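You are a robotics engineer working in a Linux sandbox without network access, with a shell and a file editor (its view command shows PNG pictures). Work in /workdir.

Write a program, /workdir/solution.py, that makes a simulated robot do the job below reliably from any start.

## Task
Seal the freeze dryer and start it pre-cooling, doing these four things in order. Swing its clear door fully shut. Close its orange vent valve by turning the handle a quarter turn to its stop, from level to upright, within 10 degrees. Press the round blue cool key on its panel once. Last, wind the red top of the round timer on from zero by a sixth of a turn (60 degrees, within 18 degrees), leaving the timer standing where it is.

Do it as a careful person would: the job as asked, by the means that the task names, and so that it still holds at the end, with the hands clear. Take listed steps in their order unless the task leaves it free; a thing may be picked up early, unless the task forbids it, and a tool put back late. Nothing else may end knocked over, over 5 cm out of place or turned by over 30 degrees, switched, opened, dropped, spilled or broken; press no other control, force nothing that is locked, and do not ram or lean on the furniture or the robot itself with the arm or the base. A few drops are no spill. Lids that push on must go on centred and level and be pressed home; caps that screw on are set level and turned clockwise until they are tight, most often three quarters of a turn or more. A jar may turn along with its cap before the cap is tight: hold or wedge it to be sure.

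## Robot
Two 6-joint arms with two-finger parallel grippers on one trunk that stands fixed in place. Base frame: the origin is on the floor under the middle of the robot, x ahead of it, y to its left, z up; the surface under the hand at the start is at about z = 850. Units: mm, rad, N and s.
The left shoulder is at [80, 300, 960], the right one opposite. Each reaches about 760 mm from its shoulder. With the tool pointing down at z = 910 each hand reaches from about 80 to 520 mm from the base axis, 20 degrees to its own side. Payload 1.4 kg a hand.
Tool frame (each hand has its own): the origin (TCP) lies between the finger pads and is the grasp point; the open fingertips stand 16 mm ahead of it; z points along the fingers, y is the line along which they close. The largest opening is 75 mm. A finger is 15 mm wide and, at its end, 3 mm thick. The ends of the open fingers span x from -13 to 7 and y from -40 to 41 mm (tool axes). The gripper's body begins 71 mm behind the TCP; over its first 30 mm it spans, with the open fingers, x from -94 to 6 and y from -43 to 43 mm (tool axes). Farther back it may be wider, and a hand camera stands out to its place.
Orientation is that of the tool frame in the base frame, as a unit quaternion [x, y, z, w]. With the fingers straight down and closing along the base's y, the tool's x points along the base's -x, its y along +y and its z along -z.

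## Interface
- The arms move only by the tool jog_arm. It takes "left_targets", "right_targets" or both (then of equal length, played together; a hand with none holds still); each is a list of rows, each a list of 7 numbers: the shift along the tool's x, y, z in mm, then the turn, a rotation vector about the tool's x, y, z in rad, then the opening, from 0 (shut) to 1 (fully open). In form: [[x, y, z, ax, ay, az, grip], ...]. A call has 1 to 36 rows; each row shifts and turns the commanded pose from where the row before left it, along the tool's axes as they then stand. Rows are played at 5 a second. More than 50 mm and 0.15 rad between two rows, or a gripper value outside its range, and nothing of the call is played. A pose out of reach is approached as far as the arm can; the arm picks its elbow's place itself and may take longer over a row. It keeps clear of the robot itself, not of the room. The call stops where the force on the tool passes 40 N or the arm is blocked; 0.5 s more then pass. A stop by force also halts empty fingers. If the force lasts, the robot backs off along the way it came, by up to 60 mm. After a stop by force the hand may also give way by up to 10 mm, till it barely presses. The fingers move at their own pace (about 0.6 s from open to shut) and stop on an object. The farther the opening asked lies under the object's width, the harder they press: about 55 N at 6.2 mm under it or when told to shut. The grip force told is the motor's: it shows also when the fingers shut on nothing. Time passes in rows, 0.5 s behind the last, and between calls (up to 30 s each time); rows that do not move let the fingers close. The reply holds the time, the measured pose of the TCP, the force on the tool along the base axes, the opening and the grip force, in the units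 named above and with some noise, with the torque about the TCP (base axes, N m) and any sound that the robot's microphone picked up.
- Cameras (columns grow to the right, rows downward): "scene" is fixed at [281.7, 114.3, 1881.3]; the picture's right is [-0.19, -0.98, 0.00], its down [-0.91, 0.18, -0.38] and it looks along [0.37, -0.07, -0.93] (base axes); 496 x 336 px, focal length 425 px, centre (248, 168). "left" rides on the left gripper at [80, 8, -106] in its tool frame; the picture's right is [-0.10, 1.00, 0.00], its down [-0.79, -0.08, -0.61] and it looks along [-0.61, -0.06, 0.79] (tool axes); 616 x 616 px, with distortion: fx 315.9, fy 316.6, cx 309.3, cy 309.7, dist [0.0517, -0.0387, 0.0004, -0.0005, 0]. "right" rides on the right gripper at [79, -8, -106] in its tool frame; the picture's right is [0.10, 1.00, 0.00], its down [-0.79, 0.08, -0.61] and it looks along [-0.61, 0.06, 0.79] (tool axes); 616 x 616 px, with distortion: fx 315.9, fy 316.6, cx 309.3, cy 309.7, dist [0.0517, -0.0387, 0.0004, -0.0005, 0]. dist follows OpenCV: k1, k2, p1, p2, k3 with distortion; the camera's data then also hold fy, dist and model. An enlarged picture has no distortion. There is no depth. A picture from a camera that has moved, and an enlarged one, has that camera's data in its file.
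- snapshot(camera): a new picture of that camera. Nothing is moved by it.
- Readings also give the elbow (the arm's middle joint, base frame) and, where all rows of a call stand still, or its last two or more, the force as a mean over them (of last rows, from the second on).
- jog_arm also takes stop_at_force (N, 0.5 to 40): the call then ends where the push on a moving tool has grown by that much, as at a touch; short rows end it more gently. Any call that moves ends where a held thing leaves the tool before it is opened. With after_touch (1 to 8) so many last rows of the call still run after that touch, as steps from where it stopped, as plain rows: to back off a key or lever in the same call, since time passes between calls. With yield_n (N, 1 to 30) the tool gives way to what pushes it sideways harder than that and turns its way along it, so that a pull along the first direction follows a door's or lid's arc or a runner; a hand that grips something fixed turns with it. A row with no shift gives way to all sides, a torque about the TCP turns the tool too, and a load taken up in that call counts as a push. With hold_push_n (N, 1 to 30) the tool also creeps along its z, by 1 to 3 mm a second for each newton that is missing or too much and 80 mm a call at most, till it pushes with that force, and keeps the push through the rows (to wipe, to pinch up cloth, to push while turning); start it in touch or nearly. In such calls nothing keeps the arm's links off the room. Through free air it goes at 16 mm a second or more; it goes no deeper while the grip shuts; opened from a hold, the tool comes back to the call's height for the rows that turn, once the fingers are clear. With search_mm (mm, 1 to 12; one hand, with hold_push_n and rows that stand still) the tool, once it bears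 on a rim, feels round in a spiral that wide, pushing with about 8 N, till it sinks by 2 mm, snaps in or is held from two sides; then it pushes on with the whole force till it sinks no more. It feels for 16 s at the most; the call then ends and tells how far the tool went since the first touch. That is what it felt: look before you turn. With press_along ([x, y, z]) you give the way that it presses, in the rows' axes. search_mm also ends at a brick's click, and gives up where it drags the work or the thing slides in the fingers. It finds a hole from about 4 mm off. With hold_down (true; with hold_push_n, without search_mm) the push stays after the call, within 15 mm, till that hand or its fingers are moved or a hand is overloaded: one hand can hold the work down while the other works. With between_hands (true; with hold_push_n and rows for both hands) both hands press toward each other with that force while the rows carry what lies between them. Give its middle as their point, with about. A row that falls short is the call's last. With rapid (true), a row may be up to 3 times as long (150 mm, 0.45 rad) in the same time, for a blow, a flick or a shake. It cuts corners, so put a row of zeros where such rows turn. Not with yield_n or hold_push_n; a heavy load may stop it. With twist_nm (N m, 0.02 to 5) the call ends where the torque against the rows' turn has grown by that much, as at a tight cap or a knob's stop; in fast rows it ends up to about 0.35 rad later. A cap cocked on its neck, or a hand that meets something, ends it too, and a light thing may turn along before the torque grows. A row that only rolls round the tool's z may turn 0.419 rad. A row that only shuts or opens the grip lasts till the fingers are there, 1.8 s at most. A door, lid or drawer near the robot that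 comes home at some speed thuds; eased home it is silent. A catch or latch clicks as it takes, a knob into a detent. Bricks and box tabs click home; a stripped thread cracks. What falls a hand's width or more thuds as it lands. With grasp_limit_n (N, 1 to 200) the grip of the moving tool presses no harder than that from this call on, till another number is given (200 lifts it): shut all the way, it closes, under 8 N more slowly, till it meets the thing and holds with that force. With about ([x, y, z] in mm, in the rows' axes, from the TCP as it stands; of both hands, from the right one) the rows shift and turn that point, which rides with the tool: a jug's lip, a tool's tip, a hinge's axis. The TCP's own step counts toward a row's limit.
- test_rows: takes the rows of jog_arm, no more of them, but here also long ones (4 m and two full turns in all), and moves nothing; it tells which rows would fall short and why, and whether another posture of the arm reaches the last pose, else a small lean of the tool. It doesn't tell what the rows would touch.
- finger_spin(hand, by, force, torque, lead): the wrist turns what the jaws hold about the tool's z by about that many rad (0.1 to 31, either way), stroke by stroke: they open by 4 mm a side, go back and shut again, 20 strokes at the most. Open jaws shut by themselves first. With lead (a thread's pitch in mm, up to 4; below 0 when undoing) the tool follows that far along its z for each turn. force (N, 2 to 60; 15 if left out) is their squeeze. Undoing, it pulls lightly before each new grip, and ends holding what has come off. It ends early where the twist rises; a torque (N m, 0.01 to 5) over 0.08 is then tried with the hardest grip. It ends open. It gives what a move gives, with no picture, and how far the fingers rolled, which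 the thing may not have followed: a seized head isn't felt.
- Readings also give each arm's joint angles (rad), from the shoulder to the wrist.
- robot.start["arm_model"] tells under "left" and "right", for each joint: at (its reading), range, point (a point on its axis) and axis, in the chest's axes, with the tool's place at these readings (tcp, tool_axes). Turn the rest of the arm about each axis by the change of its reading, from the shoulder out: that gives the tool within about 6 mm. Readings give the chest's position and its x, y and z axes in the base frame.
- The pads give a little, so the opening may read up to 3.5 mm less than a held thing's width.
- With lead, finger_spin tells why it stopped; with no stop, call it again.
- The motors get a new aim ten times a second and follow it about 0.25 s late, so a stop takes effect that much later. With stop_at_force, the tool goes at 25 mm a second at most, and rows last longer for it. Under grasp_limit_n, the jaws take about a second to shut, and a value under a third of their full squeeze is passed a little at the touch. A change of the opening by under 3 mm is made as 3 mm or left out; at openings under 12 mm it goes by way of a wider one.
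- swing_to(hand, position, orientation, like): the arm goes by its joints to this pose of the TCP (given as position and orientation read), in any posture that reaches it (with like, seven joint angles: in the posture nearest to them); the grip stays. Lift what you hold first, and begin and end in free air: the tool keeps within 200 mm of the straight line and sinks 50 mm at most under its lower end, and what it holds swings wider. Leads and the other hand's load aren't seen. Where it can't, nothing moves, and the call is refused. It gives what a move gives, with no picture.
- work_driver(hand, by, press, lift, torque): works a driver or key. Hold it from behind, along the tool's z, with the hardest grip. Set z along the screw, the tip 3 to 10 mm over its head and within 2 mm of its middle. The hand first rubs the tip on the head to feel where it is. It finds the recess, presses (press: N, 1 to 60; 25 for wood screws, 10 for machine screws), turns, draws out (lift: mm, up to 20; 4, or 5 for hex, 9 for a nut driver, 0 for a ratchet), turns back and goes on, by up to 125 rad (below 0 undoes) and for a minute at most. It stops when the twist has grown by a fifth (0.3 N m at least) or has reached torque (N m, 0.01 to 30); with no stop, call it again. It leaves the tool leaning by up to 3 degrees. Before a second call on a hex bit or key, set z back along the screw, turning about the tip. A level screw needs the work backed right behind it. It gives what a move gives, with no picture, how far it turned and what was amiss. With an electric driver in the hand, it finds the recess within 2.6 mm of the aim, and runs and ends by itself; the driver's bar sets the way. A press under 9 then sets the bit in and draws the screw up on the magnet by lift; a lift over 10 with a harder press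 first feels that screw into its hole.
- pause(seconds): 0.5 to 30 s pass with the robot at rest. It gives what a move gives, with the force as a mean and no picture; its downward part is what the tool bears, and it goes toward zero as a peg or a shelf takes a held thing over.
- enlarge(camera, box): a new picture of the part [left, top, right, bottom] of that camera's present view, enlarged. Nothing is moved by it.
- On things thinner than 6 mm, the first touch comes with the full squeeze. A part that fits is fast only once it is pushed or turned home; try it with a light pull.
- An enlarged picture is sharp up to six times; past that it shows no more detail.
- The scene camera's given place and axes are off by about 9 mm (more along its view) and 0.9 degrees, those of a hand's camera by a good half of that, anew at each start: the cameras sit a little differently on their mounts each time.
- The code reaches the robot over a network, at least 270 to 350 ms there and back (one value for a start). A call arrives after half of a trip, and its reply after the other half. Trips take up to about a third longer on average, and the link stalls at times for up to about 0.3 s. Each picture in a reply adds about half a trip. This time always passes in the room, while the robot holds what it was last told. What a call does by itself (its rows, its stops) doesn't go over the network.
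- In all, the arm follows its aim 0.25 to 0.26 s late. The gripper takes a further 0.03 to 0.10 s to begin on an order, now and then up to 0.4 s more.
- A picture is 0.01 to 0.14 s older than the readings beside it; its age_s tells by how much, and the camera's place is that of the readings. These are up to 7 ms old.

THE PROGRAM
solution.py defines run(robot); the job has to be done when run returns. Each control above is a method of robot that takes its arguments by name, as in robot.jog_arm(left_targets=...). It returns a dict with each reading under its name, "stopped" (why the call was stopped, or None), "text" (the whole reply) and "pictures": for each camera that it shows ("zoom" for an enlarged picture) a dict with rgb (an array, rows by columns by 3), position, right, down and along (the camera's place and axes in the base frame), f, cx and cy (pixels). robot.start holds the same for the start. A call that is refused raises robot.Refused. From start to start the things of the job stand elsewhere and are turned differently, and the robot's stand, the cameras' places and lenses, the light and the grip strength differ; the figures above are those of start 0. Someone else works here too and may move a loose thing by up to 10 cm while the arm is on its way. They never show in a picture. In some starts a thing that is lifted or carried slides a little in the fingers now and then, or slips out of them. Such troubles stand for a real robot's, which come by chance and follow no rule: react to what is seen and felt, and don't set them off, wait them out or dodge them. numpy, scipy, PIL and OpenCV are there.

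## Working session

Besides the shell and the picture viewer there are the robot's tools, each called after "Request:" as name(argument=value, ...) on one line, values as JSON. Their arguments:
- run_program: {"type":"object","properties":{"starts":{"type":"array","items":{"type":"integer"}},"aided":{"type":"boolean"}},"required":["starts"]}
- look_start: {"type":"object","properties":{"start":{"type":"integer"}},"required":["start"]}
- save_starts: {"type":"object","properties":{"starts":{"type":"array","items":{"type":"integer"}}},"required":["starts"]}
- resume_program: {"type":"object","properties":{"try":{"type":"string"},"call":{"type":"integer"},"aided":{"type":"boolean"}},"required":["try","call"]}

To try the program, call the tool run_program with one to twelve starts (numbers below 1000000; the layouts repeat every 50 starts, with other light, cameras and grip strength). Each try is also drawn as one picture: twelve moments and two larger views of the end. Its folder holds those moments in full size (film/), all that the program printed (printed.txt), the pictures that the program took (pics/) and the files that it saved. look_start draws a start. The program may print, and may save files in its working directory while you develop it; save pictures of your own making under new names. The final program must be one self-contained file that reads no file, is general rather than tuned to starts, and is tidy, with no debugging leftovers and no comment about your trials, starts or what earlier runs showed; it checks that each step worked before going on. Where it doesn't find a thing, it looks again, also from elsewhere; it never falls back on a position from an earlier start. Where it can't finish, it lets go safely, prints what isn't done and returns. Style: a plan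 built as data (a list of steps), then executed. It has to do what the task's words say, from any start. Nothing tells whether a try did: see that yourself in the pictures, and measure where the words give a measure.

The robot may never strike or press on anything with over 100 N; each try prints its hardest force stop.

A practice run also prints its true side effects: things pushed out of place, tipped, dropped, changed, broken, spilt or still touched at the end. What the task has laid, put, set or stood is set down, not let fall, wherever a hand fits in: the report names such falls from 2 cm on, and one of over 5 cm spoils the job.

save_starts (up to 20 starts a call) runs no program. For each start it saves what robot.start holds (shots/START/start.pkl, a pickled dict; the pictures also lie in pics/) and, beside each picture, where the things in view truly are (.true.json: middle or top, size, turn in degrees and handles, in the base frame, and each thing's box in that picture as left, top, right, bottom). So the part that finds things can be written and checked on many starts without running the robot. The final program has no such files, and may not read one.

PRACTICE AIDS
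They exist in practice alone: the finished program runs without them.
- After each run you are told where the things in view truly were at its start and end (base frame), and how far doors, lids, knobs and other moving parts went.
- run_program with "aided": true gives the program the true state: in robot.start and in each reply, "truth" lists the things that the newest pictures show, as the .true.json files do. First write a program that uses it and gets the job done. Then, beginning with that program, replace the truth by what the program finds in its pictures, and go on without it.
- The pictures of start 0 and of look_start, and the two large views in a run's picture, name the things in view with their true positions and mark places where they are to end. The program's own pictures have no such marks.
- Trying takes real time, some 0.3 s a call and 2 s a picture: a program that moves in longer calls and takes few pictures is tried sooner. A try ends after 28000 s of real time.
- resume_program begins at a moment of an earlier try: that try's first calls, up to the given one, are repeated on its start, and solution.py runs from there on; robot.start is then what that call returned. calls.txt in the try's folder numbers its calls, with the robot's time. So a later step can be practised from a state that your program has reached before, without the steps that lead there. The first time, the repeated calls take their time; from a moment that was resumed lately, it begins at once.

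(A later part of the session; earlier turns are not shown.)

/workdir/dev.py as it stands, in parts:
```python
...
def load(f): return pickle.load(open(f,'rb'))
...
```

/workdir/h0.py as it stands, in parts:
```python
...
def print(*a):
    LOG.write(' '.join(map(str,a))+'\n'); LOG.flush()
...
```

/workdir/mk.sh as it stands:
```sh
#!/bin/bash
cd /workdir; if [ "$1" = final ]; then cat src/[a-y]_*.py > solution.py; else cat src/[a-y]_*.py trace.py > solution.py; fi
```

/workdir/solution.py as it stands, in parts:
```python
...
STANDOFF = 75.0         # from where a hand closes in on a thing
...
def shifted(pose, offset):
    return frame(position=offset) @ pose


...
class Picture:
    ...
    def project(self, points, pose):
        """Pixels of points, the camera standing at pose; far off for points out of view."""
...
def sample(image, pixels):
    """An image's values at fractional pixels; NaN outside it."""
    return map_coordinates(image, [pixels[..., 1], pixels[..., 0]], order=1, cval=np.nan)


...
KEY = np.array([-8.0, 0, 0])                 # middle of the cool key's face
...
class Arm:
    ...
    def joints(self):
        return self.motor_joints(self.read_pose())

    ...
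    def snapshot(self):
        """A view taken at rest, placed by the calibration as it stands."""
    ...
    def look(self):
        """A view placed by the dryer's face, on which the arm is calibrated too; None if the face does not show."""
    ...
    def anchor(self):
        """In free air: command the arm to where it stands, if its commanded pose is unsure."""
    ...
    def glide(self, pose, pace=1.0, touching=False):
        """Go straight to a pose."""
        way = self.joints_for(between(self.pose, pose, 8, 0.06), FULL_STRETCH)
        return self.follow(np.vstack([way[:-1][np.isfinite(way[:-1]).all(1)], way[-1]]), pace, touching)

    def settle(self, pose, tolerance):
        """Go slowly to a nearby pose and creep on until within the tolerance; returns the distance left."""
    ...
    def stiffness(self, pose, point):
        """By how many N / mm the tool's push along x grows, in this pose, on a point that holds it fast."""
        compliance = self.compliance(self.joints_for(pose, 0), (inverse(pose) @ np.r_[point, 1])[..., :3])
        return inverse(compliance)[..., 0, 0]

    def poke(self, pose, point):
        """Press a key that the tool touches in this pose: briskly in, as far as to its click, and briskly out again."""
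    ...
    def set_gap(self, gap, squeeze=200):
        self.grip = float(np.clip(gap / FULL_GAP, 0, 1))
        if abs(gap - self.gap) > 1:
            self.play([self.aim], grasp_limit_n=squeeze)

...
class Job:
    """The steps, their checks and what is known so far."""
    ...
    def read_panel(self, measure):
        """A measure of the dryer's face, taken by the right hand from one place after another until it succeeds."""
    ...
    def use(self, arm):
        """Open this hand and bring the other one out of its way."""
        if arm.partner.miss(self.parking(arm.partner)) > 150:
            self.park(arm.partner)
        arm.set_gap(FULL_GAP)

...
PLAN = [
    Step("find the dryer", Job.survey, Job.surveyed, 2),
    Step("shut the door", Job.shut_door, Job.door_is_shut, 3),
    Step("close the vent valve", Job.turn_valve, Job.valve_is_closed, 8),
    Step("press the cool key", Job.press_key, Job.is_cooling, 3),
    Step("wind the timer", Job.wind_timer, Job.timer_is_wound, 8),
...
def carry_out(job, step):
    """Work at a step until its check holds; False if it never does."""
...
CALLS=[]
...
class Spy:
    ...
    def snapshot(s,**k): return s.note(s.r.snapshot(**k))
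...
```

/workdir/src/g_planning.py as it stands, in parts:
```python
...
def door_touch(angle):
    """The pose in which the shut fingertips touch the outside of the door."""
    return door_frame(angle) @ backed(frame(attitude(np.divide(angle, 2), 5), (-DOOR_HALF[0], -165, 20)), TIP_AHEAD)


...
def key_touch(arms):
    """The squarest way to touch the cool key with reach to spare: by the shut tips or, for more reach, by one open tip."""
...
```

```bash
cd /workdir && sed -i 's/attitude(np.divide(angle, 2), 5), (-DOOR_HALF\[0\], -165, 20))/attitude(np.divide(angle, 2), 0), (-DOOR_HALF[0], -150, 20))/' src/g_planning.py && grep -n "DOOR_HALF" src/g_planning.py && cat > keytest.py <<'E'
def lit(view):
    across, up = np.meshgrid(np.linspace(-91, 23, 115), np.linspace(59, 73, 15))
    pixels = view.picture.project(np.stack([np.full_like(up, -4.3), across, up], -1), view.camera)
    glow = sample(view.picture.smooth[..., 0] - view.picture.smooth[..., 2], pixels)
    ok = (sample(view.hidden, pixels) == 0).all(0)
    on = (glow > 60).sum(0) >= 2
    edge = np.r_[0:22, 95:115]
    return bool((on & ok)[edge].sum() > 3) if ok[edge].sum()>10 else None
def run(robot):
    global KEY_STROKE, KEY_FORCE
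    robot=Spy(robot); job=Job(robot); rng=np.random.default_rng(1)
    carry_out(job,PLAN[0]); carry_out(job,PLAN[1]); state_=False; out=open('res.txt','w')
    job.read_panel(valve_angle)
    arm,gap,pose=key_touch(job.arms); job.use(arm); arm.set_gap(gap)
    for distance, move in ((STANDOFF, arm.travel), (35, arm.glide), (15, arm.glide)):
        move(shifted(pose, -distance * X)); arm.look()
    for i in range(24):
        KEY_STROKE,KEY_FORCE=VARIANTS[i%len(VARIANTS)]
        off=rng.uniform(-1,1,3)*(0.5,1.5,1.5); p=shifted(pose,off); stop=''
        arm.settle(shifted(p,-15*X),3); arm.settle(shifted(p,-12*X),2.5); n=len(CALLS); b=arm.joints[2]
        try: arm.poke(p,KEY)
        except Unfinished as e: stop='STOP'+str(e).split(' at ')[-1][:2]
        cs=CALLS[n:]
        arm.glide(shifted(pose,-45*X),0.7); arm.anchor()
        now=lit(arm.snapshot()); TR['n']=min(TR['n'],12)
        out.write(f"{arm.side} {gap:.0f} k{arm.stiffness(pose,KEY):.1f} {KEY_STROKE}/{KEY_FORCE} was {int(state_)} {'ok' if now!=state_ else 'BAD'} n{len(cs)-1} F {' '.join('%.0f'%c['F'][0]+('c' if 'click' in c['text'] else '') for c in cs)} {stop}\n"); out.flush(); state_=now
VARIANTS=[(0.8,17),(1.5,17),(2.3,17)]
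E
cat > kt.py <<'E'
import sys,glob,collections
for f in sorted(glob.glob(f'runs/{sys.argv[1]}_*/res.txt')):
    T=collections.OrderedDict()
    for l in open(f):
        w=l.split(); T.setdefault(w[3],[]).append(('' if w[6]=='ok' else 'X')+','.join(w[9:-1] if 'STOP' not in l else w[9:]))
    print(f[9:-8],*w[:3])
    for k,v in T.items(): print('    ',k,*v)
E
./mk.sh; cat keytest.py >> solution.py
```

```text
7:    return door_frame(angle) @ backed(frame(attitude(np.divide(angle, 2), 0), (-DOOR_HALF[0], -150, 20)), TIP_AHEAD)
```

Request:
run_program(starts=[11,12,13,17,20,28], aided=true)

```text
start 11: the program ran to its end; ended at 463 s after 210 calls; force stops 0; side effects: none; picture: runs/043_start11/film.png
truly, at the start (base frame, mm): freeze dryer door middle [700.0, 179.0, 1030.0], turned to 40.0 degrees (shut 0.0, open 115.0); vent valve middle [775.0, -100.0, 928.0], turned to 90.0 degrees (shut 0.0, open 90.0); cool key middle [796.0, -32.0, 1062.0], slid to -0.0 (shut 0.0, open 2.0); dial middle [691.0, 11.0, 898.0], turned to 0.0 degrees (shut 0.0, open 355.0); kitchen timer middle [691.0, 11.0, 867.0], turned 131.0 degrees; left cupboard door middle [429.0, 264.0, 460.0], turned to 0.0 degrees (shut 0.0, open 108.0); right cupboard door middle [429.0, -164.0, 460.0], turned to 0.0 degrees (shut 0.0, open 108.0)
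truly, at the end (base frame, mm): freeze dryer door middle [786.0, 148.0, 1030.0], turned to 0.0 degrees (shut 0.0, open 115.0); vent valve middle [775.0, -100.0, 928.0], turned to 90.0 degrees (shut 0.0, open 90.0); cool key middle [796.0, -32.0, 1062.0], slid to -0.0 (shut 0.0, open 2.0); dial middle [691.0, 10.0, 898.0], turned to 0.2 degrees (shut 0.0, open 355.0); vacuum key middle [796.0, -94.0, 1062.0], slid to -0.0 (shut 0.0, open 2.0); freeze dryer power switch middle [793.0, -20.0, 920.0], turned to -11.0 degrees (shut 11.0, open -11.0); kitchen timer middle [691.0, 10.0, 867.0], turned 130.0 degrees; empty glass vial middle [930.0, -236.0, 874.0], turned -90.0 degrees; empty glass vial middle [930.0, -270.0, 874.0], turned -90.0 degrees; empty glass vial middle [970.0, -236.0, 874.0], turned -90.0 degrees; empty vial tray middle [950.0, -270.0, 861.0], turned -90.0 degrees; empty glass vial middle [930.0, -304.0, 874.0], turned -90.0 degrees; empty glass vial middle [970.0, -270.0, 874.0], turned -90.0 degrees; empty glass vial middle [970.0, -304.0, 874.0], turned -90.0 degrees
truly, parts that move: freeze dryer door turns from 0 (shut) to 115 (open) degrees: 40 at the start, 0 to 40 on the way, 0 at the end; vent valve turns from 0 (shut) to 90 (open) degrees: 90 at the start, 90 to 90 on the way, 90 at the end; cool key slides from 0 (shut) to 2 (open) mm: -0 at the start, -0 to 1.5 on the way, -0 at the end; dial turns from 0 (shut) to 355 (open) degrees: 0 at the start, 0 to 0.2 on the way, 0.2 at the end; left cupboard door turns from 0 (shut) to 108 (open) degrees: 0 at the start, 0 to 0 on the way, 0 at the end; right cupboard door turns from 0 (shut) to 108 (open) degrees: 0 at the start, 0 to 0 on the way, 0 at the end; vacuum key slides from 0 (shut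) to 2 (open) mm: -0 at the start, -0 to -0 on the way, -0 at the end; freeze dryer power switch turns from 11 (shut) to -11 (open) degrees: -11 at the start, -11 to -11 on the way, -11 at the end

start 12: the program ran to its end; ended at 466 s after 218 calls; force stops 16, the hardest at 48 N; side effects: none; picture: runs/043_start12/film.png
truly, at the start (base frame, mm): freeze dryer door middle [700.0, 179.0, 1030.0], turned to 40.0 degrees (shut 0.0, open 115.0); vent valve middle [775.0, -100.0, 928.0], turned to 90.0 degrees (shut 0.0, open 90.0); cool key middle [796.0, -32.0, 1062.0], slid to -0.0 (shut 0.0, open 2.0); dial middle [542.0, -46.0, 898.0], turned to 0.0 degrees (shut 0.0, open 355.0); kitchen timer middle [542.0, -46.0, 867.0], turned 58.0 degrees; left cupboard door middle [429.0, 264.0, 460.0], turned to 0.0 degrees (shut 0.0, open 108.0); right cupboard door middle [429.0, -164.0, 460.0], turned to 0.0 degrees (shut 0.0, open 108.0)
truly, at the end (base frame, mm): freeze dryer door middle [786.0, 148.0, 1030.0], turned to 0.0 degrees (shut 0.0, open 115.0); vent valve middle [775.0, -100.0, 928.0], turned to 90.0 degrees (shut 0.0, open 90.0); cool key middle [796.0, -32.0, 1062.0], slid to -0.0 (shut 0.0, open 2.0); dial middle [542.0, -46.0, 898.0], turned to 0.0 degrees (shut 0.0, open 355.0); vacuum key middle [796.0, -94.0, 1062.0], slid to -0.0 (shut 0.0, open 2.0); freeze dryer power switch middle [793.0, -20.0, 920.0], turned to -11.0 degrees (shut 11.0, open -11.0); kitchen timer middle [542.0, -46.0, 867.0], turned 58.0 degrees; empty glass vial middle [930.0, -236.0, 874.0], turned -90.0 degrees; empty glass vial middle [930.0, -270.0, 874.0], turned -90.0 degrees; empty glass vial middle [970.0, -236.0, 874.0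], turned -90.0 degrees; empty vial tray middle [950.0, -270.0, 861.0], turned -90.0 degrees; empty glass vial middle [930.0, -304.0, 874.0], turned -90.0 degrees; empty glass vial middle [970.0, -270.0, 874.0], turned -90.0 degrees; empty glass vial middle [970.0, -304.0, 874.0], turned -90.0 degrees; fourth manifold knob middle [810.0, -90.0, 1528.0], turned to 0.0 degrees (shut 0.0, open 180.0)
truly, parts that move: freeze dryer door turns from 0 (shut) to 115 (open) degrees: 40 at the start, 0 to 40 on the way, 0 at the end; vent valve turns from 0 (shut) to 90 (open) degrees: 90 at the start, 90 to 90 on the way, 90 at the end; cool key slides from 0 (shut) to 2 (open) mm: -0 at the start, -0 to 1.5 on the way, -0 at the end; dial turns from 0 (shut) to 355 (open) degrees: 0 at the start, 0 to 0 on the way, 0 at the end; left cupboard door turns from 0 (shut) to 108 (open) degrees: 0 at the start, 0 to 0 on the way, 0 at the end; right cupboard door turns from 0 (shut) to 108 (open) degrees: 0 at the start, 0 to 0 on the way, 0 at the end; vacuum key slides from 0 (shut) to 2 (open) mm: -0 at the start, -0 to -0 on the way, -0 at the end; freeze dryer power switch turns from 11 (shut) to -11 (open) degrees: -11 at the start, -11 to -11 on the way, -11 at the end

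start 13: the program ran to its end; ended at 496 s after 218 calls; force stops 15, the hardest at 47 N; side effects: none; picture: runs/043_start13/film.png
truly, at the start (base frame, mm): freeze dryer door middle [700.0, 179.0, 1030.0], turned to 40.0 degrees (shut 0.0, open 115.0); vent valve middle [775.0, -100.0, 928.0], turned to 90.0 degrees (shut 0.0, open 90.0); cool key middle [796.0, -32.0, 1062.0], slid to -0.0 (shut 0.0, open 2.0); dial middle [657.0, -149.0, 898.0], turned to 0.0 degrees (shut 0.0, open 355.0); kitchen timer middle [657.0, -149.0, 867.0], turned 32.0 degrees; left cupboard door middle [429.0, 264.0, 460.0], turned to 0.0 degrees (shut 0.0, open 108.0); right cupboard door middle [429.0, -164.0, 460.0], turned to 0.0 degrees (shut 0.0, open 108.0)
truly, at the end (base frame, mm): freeze dryer door middle [786.0, 148.0, 1030.0], turned to 0.0 degrees (shut 0.0, open 115.0); vent valve middle [775.0, -100.0, 928.0], turned to 90.0 degrees (shut 0.0, open 90.0); cool key middle [796.0, -32.0, 1062.0], slid to -0.0 (shut 0.0, open 2.0); dial middle [657.0, -149.0, 898.0], turned to 0.0 degrees (shut 0.0, open 355.0); vacuum key middle [796.0, -94.0, 1062.0], slid to -0.0 (shut 0.0, open 2.0); freeze dryer power switch middle [793.0, -20.0, 920.0], turned to -11.0 degrees (shut 11.0, open -11.0); kitchen timer middle [657.0, -149.0, 867.0], turned 32.0 degrees; empty glass vial middle [930.0, -236.0, 874.0], turned -90.0 degrees; empty glass vial middle [930.0, -270.0, 874.0], turned -90.0 degrees; empty glass vial middle [970.0, -236.0, 874.0], turned -90.0 degrees; empty vial tray middle [950.0, -270.0, 861.0], turned -90.0 degrees; empty glass vial middle [930.0, -304.0, 874.0], turned -90.0 degrees; empty glass vial middle [970.0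, -270.0, 874.0], turned -90.0 degrees; empty glass vial middle [970.0, -304.0, 874.0], turned -90.0 degrees; fourth manifold knob middle [810.0, -90.0, 1528.0], turned to 0.0 degrees (shut 0.0, open 180.0)
truly, parts that move: freeze dryer door turns from 0 (shut) to 115 (open) degrees: 40 at the start, 0 to 40 on the way, 0 at the end; vent valve turns from 0 (shut) to 90 (open) degrees: 90 at the start, 90 to 90 on the way, 90 at the end; cool key slides from 0 (shut) to 2 (open) mm: -0 at the start, -0 to 1.5 on the way, -0 at the end; dial turns from 0 (shut) to 355 (open) degrees: 0 at the start, 0 to 0 on the way, 0 at the end; left cupboard door turns from 0 (shut) to 108 (open) degrees: 0 at the start, 0 to 0 on the way, 0 at the end; right cupboard door turns from 0 (shut) to 108 (open) degrees: 0 at the start, 0 to 0 on the way, 0 at the end; vacuum key slides from 0 (shut) to 2 (open) mm: -0 at the start, -0 to -0 on the way, -0 at the end; freeze dryer power switch turns from 11 (shut) to -11 (open) degrees: -11 at the start, -11 to -11 on the way, -11 at the end

start 17: the program ran to its end; ended at 472 s after 212 calls; force stops 10, the hardest at 51 N; side effects: none; picture: runs/043_start17/film.png
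truly, at the start (base frame, mm): freeze dryer door middle [700.0, 179.0, 1030.0], turned to 40.0 degrees (shut 0.0, open 115.0); vent valve middle [775.0, -100.0, 928.0], turned to 90.0 degrees (shut 0.0, open 90.0); cool key middle [796.0, -32.0, 1062.0], slid to -0.0 (shut 0.0, open 2.0); dial middle [582.0, -214.0, 898.0], turned to 0.0 degrees (shut 0.0, open 355.0); kitchen timer middle [582.0, -214.0, 867.0], turned -59.0 degrees; left cupboard door middle [429.0, 264.0, 460.0], turned to 0.0 degrees (shut 0.0, open 108.0); right cupboard door middle [429.0, -164.0, 460.0], turned to 0.0 degrees (shut 0.0, open 108.0)
truly, at the end (base frame, mm): freeze dryer door middle [786.0, 148.0, 1030.0], turned to 0.0 degrees (shut 0.0, open 115.0); vent valve middle [775.0, -100.0, 928.0], turned to 90.0 degrees (shut 0.0, open 90.0); cool key middle [796.0, -32.0, 1062.0], slid to -0.0 (shut 0.0, open 2.0); dial middle [582.0, -214.0, 898.0], turned to 0.0 degrees (shut 0.0, open 355.0); vacuum key middle [796.0, -94.0, 1062.0], slid to -0.0 (shut 0.0, open 2.0); freeze dryer power switch middle [793.0, -20.0, 920.0], turned to -11.0 degrees (shut 11.0, open -11.0); kitchen timer middle [582.0, -214.0, 867.0], turned -59.0 degrees; empty glass vial middle [930.0, -236.0, 874.0], turned -90.0 degrees; empty glass vial middle [930.0, -270.0, 874.0], turned -90.0 degrees; empty vial tray middle [950.0, -270.0, 861.0], turned -90.0 degrees; empty glass vial middle [930.0, -304.0, 874.0], turned -90.0 degrees; empty glass vial middle [970.0, -270.0, 874.0], turned -90.0 degrees
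truly, parts that move: freeze dryer door turns from 0 (shut) to 115 (open) degrees: 40 at the start, 0 to 40 on the way, 0 at the end; vent valve turns from 0 (shut) to 90 (open) degrees: 90 at the start, 90 to 90 on the way, 90 at the end; cool key slides from 0 (shut) to 2 (open) mm: -0 at the start, -0 to 1.5 on the way, -0 at the end; dial turns from 0 (shut) to 355 (open) degrees: 0 at the start, 0 to 0 on the way, 0 at the end; left cupboard door turns from 0 (shut) to 108 (open) degrees: 0 at the start, 0 to 0 on the way, 0 at the end; right cupboard door turns from 0 (shut) to 108 (open) degrees: 0 at the start, 0 to 0 on the way, 0 at the end; vacuum key slides from 0 (shut) to 2 (open) mm: -0 at the start, -0 to -0 on the way, -0 at the end; freeze dryer power switch turns from 11 (shut) to -11 (open) degrees: -11 at the start, -11 to -11 on the way, -11 at the end

start 20: the program ran to its end; ended at 439 s after 207 calls; force stops 0; side effects: none; picture: runs/043_start20/film.png
truly, at the start (base frame, mm): freeze dryer door middle [700.0, 179.0, 1030.0], turned to 40.0 degrees (shut 0.0, open 115.0); vent valve middle [775.0, -100.0, 928.0], turned to 90.0 degrees (shut 0.0, open 90.0); cool key middle [796.0, -32.0, 1062.0], slid to -0.0 (shut 0.0, open 2.0); dial middle [498.0, -24.0, 898.0], turned to 0.0 degrees (shut 0.0, open 355.0); kitchen timer middle [498.0, -24.0, 867.0], turned 14.0 degrees; left cupboard door middle [429.0, 264.0, 460.0], turned to 0.0 degrees (shut 0.0, open 108.0); right cupboard door middle [429.0, -164.0, 460.0], turned to 0.0 degrees (shut 0.0, open 108.0)
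truly, at the end (base frame, mm): freeze dryer door middle [786.0, 148.0, 1030.0], turned to 0.0 degrees (shut 0.0, open 115.0); vent valve middle [775.0, -100.0, 928.0], turned to 90.0 degrees (shut 0.0, open 90.0); cool key middle [796.0, -32.0, 1062.0], slid to -0.0 (shut 0.0, open 2.0); dial middle [498.0, -24.0, 898.0], turned to 0.0 degrees (shut 0.0, open 355.0); vacuum key middle [796.0, -94.0, 1062.0], slid to -0.0 (shut 0.0, open 2.0); freeze dryer power switch middle [793.0, -20.0, 920.0], turned to -11.0 degrees (shut 11.0, open -11.0); kitchen timer middle [498.0, -24.0, 867.0], turned 14.0 degrees; empty glass vial middle [930.0, -236.0, 874.0], turned -90.0 degrees; empty glass vial middle [930.0, -270.0, 874.0], turned -90.0 degrees; empty glass vial middle [970.0, -236.0, 874.0], turned -90.0 degrees; empty vial tray middle [950.0, -270.0, 861.0], turned -90.0 degrees; empty glass vial middle [930.0, -304.0, 874.0], turned -90.0 degrees; empty glass vial middle [970.0, -270.0, 874.0], turned -90.0 degrees; empty glass vial middle [970.0, -304.0, 874.0], turned -90.0 degrees
truly, parts that move: freeze dryer door turns from 0 (shut) to 115 (open) degrees: 40 at the start, 0 to 40 on the way, 0 at the end; vent valve turns from 0 (shut) to 90 (open) degrees: 90 at the start, 90 to 90 on the way, 90 at the end; cool key slides from 0 (shut) to 2 (open) mm: -0 at the start, -0 to 1.5 on the way, -0 at the end; dial turns from 0 (shut) to 355 (open) degrees: 0 at the start, 0 to 0 on the way, 0 at the end; left cupboard door turns from 0 (shut) to 108 (open) degrees: 0 at the start, 0 to 0 on the way, 0 at the end; right cupboard door turns from 0 (shut) to 108 (open) degrees: 0 at the start, 0 to 0 on the way, 0 at the end; vacuum key slides from 0 (shut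) to 2 (open) mm: -0 at the start, -0 to -0 on the way, -0 at the end; freeze dryer power switch turns from 11 (shut) to -11 (open) degrees: -11 at the start, -11 to -11 on the way, -11 at the end

start 28: the program ran to its end; ended at 453 s after 205 calls; force stops 0; side effects: none; picture: runs/043_start28/film.png
truly, at the start (base frame, mm): freeze dryer door middle [700.0, 229.0, 1030.0], turned to 40.0 degrees (shut 0.0, open 115.0); vent valve middle [775.0, -50.0, 928.0], turned to 90.0 degrees (shut 0.0, open 90.0); cool key middle [796.0, 18.0, 1062.0], slid to -0.0 (shut 0.0, open 2.0); dial middle [486.0, 85.0, 898.0], turned to 0.0 degrees (shut 0.0, open 355.0); kitchen timer middle [486.0, 85.0, 867.0], turned -129.0 degrees; left cupboard door middle [429.0, 314.0, 460.0], turned to 0.0 degrees (shut 0.0, open 108.0)
truly, at the end (base frame, mm): freeze dryer door middle [786.0, 198.0, 1030.0], turned to 0.0 degrees (shut 0.0, open 115.0); vent valve middle [775.0, -50.0, 928.0], turned to 90.0 degrees (shut 0.0, open 90.0); cool key middle [796.0, 18.0, 1062.0], slid to -0.0 (shut 0.0, open 2.0); dial middle [486.0, 85.0, 898.0], turned to 0.0 degrees (shut 0.0, open 355.0); vacuum key middle [796.0, -44.0, 1062.0], slid to -0.0 (shut 0.0, open 2.0); freeze dryer power switch middle [793.0, 30.0, 920.0], turned to -11.0 degrees (shut 11.0, open -11.0); empty glass vial middle [930.0, -186.0, 874.0], turned -90.0 degrees; empty glass vial middle [930.0, -220.0, 874.0], turned -90.0 degrees; empty glass vial middle [970.0, -186.0, 874.0], turned -90.0 degrees; empty vial tray middle [950.0, -220.0, 861.0], turned -90.0 degrees; empty glass vial middle [930.0, -254.0, 874.0], turned -90.0 degrees; empty glass vial middle [970.0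, -220.0, 874.0], turned -90.0 degrees; empty glass vial middle [970.0, -254.0, 874.0], turned -90.0 degrees
truly, parts that move: freeze dryer door turns from 0 (shut) to 115 (open) degrees: 40 at the start, 0 to 40 on the way, 0 at the end; vent valve turns from 0 (shut) to 90 (open) degrees: 90 at the start, 90 to 90 on the way, 90 at the end; cool key slides from 0 (shut) to 2 (open) mm: -0 at the start, -0 to 1.5 on the way, -0 at the end; dial turns from 0 (shut) to 355 (open) degrees: 0 at the start, 0 to 0 on the way, 0 at the end; left cupboard door turns from 0 (shut) to 108 (open) degrees: 0 at the start, 0 to 0 on the way, 0 at the end; vacuum key slides from 0 (shut) to 2 (open) mm: -0 at the start, -0 to -0 on the way, -0 at the end; freeze dryer power switch turns from 11 (shut) to -11 (open) degrees: -11 at the start, -11 to -11 on the way, -11 at the end; first manifold knob turns from 0 (shut) to 180 (open) degrees: 0 at the start, 0 to 0 on the way, 0 at the end
```

```bash
cd /workdir && python3 kt.py 043
```

```text
start11 right 0 k11.3
     0.8/17 -10c -10c -11c -17,-14c -10,-14c -11c -5,-25c -12c
     1.5/17 -19c -13c -13c -11c -15c -10c -15c -17c
     2.3/17 -23c -29c -9c -12c -19c -32c -22c -22c
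start12 right 75 k11.8
     0.8/17 6,STOP40 -26c -22c 10,STOP40 -23c -24c -24c 9,STOP40
     1.5/17 4,STOP43 9,STOP40 X12,STOP40 7,STOP41 -26c -27c 10,STOP40 -27c
     2.3/17 9,STOP45 11,STOP47 13,STOP41 9,STOP45 8,STOP46 13,STOP40 8,STOP40 13,STOP48
start13 right 75 k13.0
     0.8/17 13,STOP40 -25c -22c -19c -25c 14,STOP40 -20c -23c
     1.5/17 9,STOP40 12,STOP40 10,STOP40 -32c 8,STOP40 -31c 14,STOP47 -24c
     2.3/17 5,STOP45 8,STOP43 13,STOP47 13,STOP46 9,STOP43 10,STOP40 11,STOP40 13,STOP40
start17 right 75 k16.6
     0.8/17 -6c -14c -3c -15c -11c -14c -15c -16c
     1.5/17 -19c 12,STOP40 14,STOP44 -22c -12c 9,STOP41 9,STOP46 -10c
     2.3/17 9,STOP51 -21c 13,STOP46 8,STOP47 -14c 15,STOP49 8,STOP40 5,STOP42
start20 right 0 k11.4
     0.8/17 -10c -10,-13c -10c -16c -16c -20c -10c -18c
     1.5/17 -16c -20c -14c -15c -12c -18c -19c -17c
     2.3/17 -22c -6c -21c -21c -21c -23c -18c -26c
start28 left 75 k7.4
     0.8/17 -27c -13c -27c -23c -25c -25c -27c -24c
     1.5/17 -23c -27c -28c -24c -23c -25c -26c -12c
     2.3/17 -28c -28c -29c -23c -23c -26c -7c -13c
```

```bash
cd /workdir && grep "==" runs/042_start11/log.txt runs/043_start11/log.txt | cut -c1-200; python3 - <<'E'
exec(open('dev.py').read())
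for f in sorted(glob.glob('runs/043_start11/v*.pkl')):
    T=load(f)[4]; print(f[-7:], T.get('kitchen timer',{}).get('centre'), T.get('kitchen timer',{}).get('yaw'), T.get('dial',{}).get('now'))
E
head -30 runs/043_start11/log.txt | cut -c1-200
```

```text
runs/042_start11/log.txt:    0 == find the dryer True (40.0 90.0 -0.0 0.0 (691.0 11.0) 131.0)
runs/042_start11/log.txt:   85 == shut the door True (0.0 90.0 -0.0 0.1 (691.0 10.0) 130.0)
runs/042_start11/log.txt:  148 == close the vent valve True (0.0 -0.0 -0.0 0.1 (691.0 10.0) 130.0)
runs/042_start11/log.txt:  193 == press the cool key True (0.0 -0.0 -0.0 0.1 (691.0 10.0) 130.0)
runs/042_start11/log.txt:  323 == wind the timer True (0.0 -0.0 -0.0 62.5 (694.0 12.0) 124.0)
runs/043_start11/log.txt:    0 == find the dryer True (40.0 90.0 -0.0 0.0 (691.0 11.0) 131.0)
runs/043_start11/log.txt:   78 == shut the door True (0.0 90.0 -0.0 0.2 (691.0 10.0) 130.0)
v01.pkl [691.0, 11.0, 867.0] 131.0 0.0
v02.pkl [691.0, 11.0, 867.0] 131.0 0.0
v03.pkl [691.0, 11.0, 867.0] 131.0 0.0
v04.pkl [691.0, 10.0, 867.0] 130.0 0.2
v05.pkl [691.0, 10.0, 867.0] 130.0 0.2
v06.pkl [691.0, 10.0, 867.0] 130.0 0.2
v07.pkl [691.0, 10.0, 867.0] 130.0 0.2
v08.pkl [691.0, 10.0, 867.0] 130.0 0.2
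v09.pkl [691.0, 10.0, 867.0] 130.0 0.2
v10.pkl [691.0, 10.0, 867.0] 130.0 0.2
v11.pkl [691.0, 10.0, 867.0] 130.0 0.2
v12.pkl [691.0, 10.0, 867.0] 130.0 0.2
v13.pkl [691.0, 10.0, 867.0] 130.0 0.2
    0 look v01 l NONE
    0 look v02 l 190 0.62 moved [-801.2   33.8    2.7    1.1   -6.7   -4.2] D [ 804.7  -23.7 1062. ] [-0.  -0.1 -0.1 -1.6  0.1 -0.6]
    0 look v03 r 231 0.86 moved [-799.7   30.   -10.5   -3.7    9.9    0.6] D [ 806.9  -32.3 1062.4] [ 0.   0.   0.2  3.3  0.6 -1.1]
    0 door_angle 40.0 
    0 spot_timer [677.7  18.6 827.5] 
    0 == find the dryer True (40.0 90.0 -0.0 0.0 (691.0 11.0) 131.0)
   36 travel l [-192.3  260.3  -12.3] F [0.1 0.1 2.1] gap 75.1 bend 1.95  err [-0.6 -1.9 -0.3 -1.3  0.9 -0. ]
   52 follow l [-53.6 166.7 -12.1] F [-7.7  1.6 -0.6] gap 0.0 bend 1.04 (heard: click)
   63 back_off l [-123.1  164.3  -17.4] F [ 4.6 -1.1 -0.5] gap 0.0 bend 1.53 
   74 travel l [-417.8  357.3   23.3] F [2.2 0.2 1.1] gap 74.5 bend 2.26  err [ 0.5 -0.7  3.3  0.6 -3.2 -0.5]
   78 travel r [-261.  -139.9   -3. ] F [-4.1 -0.5 -2.1] gap 75.1 bend 1.83  err [-1.   0.1 -3.   0.4  1.  -0.4]
   78 look v04 r 179 0.88 moved [ 2.7 -1.8 -1.1  0.1 -0.  -0.7] D [ 800.1  -24.7 1062.3] [-0.   0.   0.1  3.7 -0.4 -1.6]
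   78 door_angle 1.0 
   78 == shut the door True (0.0 90.0 -0.0 0.2 (691.0 10.0) 130.0)
   84 travel r [-169.5 -110.7  -19.8] F [-5.5 -2.3 -2.2] gap 75.1 bend 1.44  err [ 0.5 -0.7  0.2  0.6 -0.4  1.1]
   84 look v05 r 213 0.89 moved [0.4 1.5 0.7 0.7 0.6 0.4] D [ 801.   -27.3 1062.2] [ 0.   0.1  0.   3.6 -0.2 -1.3]
   84 valve_angle 0.0 
   84 key_touch (right 0 [-24.6  -9.2  -2.3]) 1.1s
   95 travel r [-99.5  -7.7   0.4] F [-7.5 -3.3  1.3] gap 0.0 bend 1.44  err [ 0.1  1.4  2.7 -0.6 -0.5 -0.8]
   95 look v06 r 157 0.76 moved [-0.3  0.5  1.6 -0.7 -0.   2.7] D [ 801.   -29.7 1060.6] [ 0.  -0.2 -0.3  4.3  0.1 -1.3]
   95 look v07 r 131 0.72 moved [-1.8  2.6 -0.5 -0.2 -0.2  1.9] D [ 802.1  -31.8 1060.2] [ 0.1 -0.1 -0.4  4.4  0.5 -1.3]
   95 look v08 r 119 0.70 moved [ 0.5  2.2  0.4 -0.2  1.  -1. ] D [ 802.1  -31.9 1059.5] [ 0.1 -0.  -0.5  4.5  0.6 -1.3]
  109 settle r [-38.8  -7.9  -1.1] F [1.  0.9 2.6] gap 0.0 bend 0.99  err [ 0.8 -0.1  2.3  0.9 -0.4  1.1]
  111 settle r [-36.6  -7.5  -3.8] F [-7.3 -2.9  1.7] gap 0.0 bend 0.97  err [-0.1  0.4 -0.4 -0.6 -0.8 -0.2]
  115 poke r [-54.6  -5.   -4.7] F [11.4  5.5 -3.3] gap 0.0 bend 1.13  [-24.6  -7.8  -3.3]
  124 settle r [-39.   -9.1  -0.2] F [-8.6 -3.4  1.1] gap 0.0 bend 0.99  err [ 0.2  0.6  2.3  0.  -0.7 -1.1]
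  125 settle r [-36.2 -10.6  -0.8] F [-8.3 -3.8  0.6] gap 0.0 bend 0.97  err [-0.  -0.9  1.7  0.1 -0.6 -1.1]
  129 poke r [-53.  -10.7  -3.9] F [ 8.7  3.4 -0.9] gap 0.0 bend 1.13  [-24.1  -9.7  -2.5]
  138 settle r [-39.2  -9.8  -0.9] F [-8.1 -3.   0.5] gap 0.0 bend 1.00  err [ 0.  -0.4  1.2 -0.2  0.4 -1. ]
  140 settle r [-36.1  -9.7  -2.6] F [-11.3  -4.6   2. ] gap 0.0 bend 0.97  err [ 0.2 -0.2 -0.5 -0.2  0.4 -0.2]
```

View /workdir/runs/043_start11/film.png

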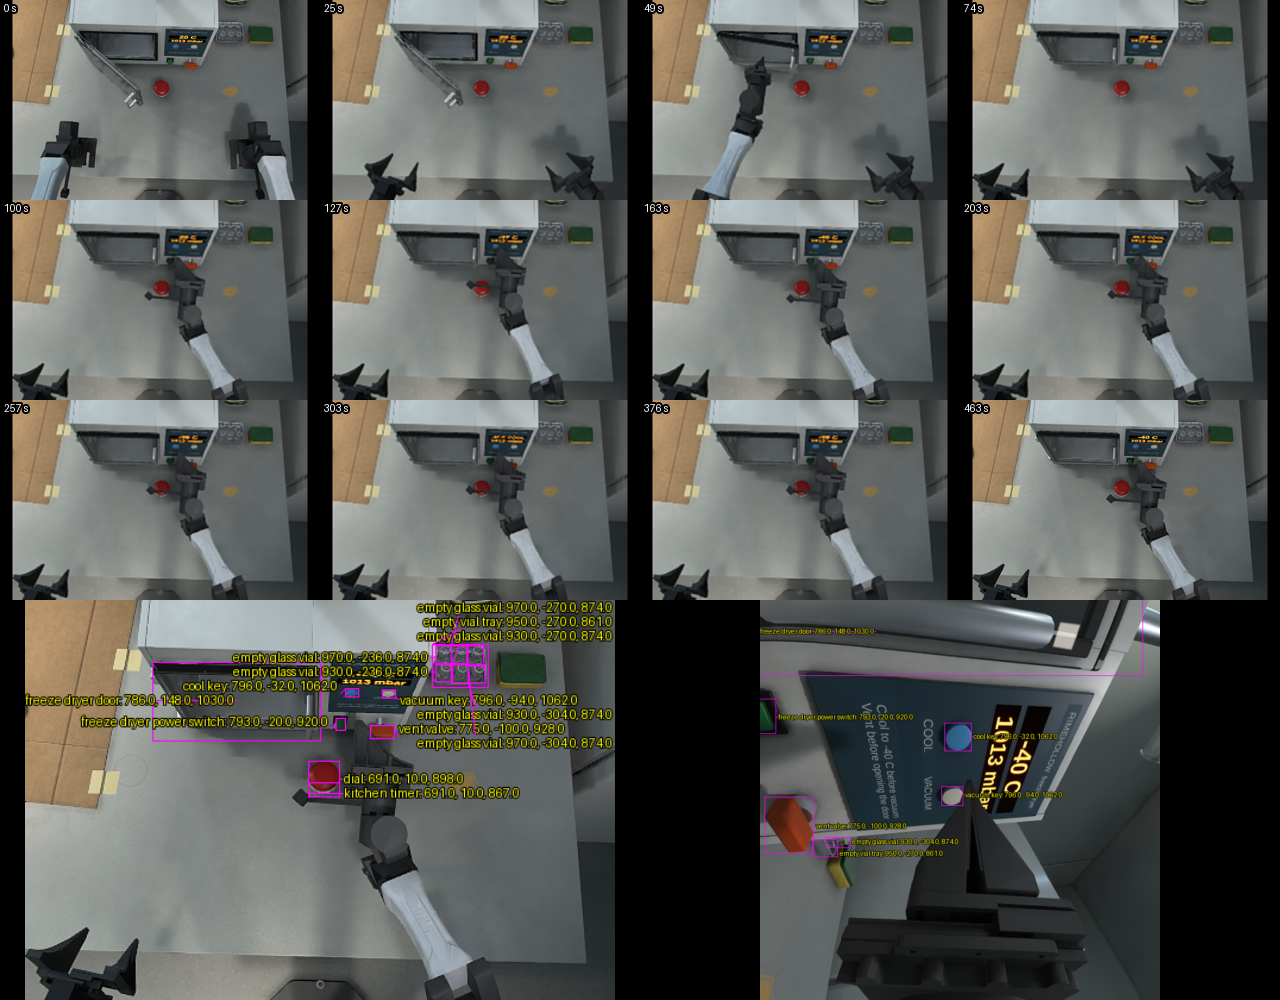

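```bash
cd /workdir && sed -i 's/^VARIANTS=.*/VARIANTS=[(-1.5,30),(-0.8,27.5)]/' keytest.py && ./mk.sh && cat keytest.py >> solution.py
```

```text
(no output)
```

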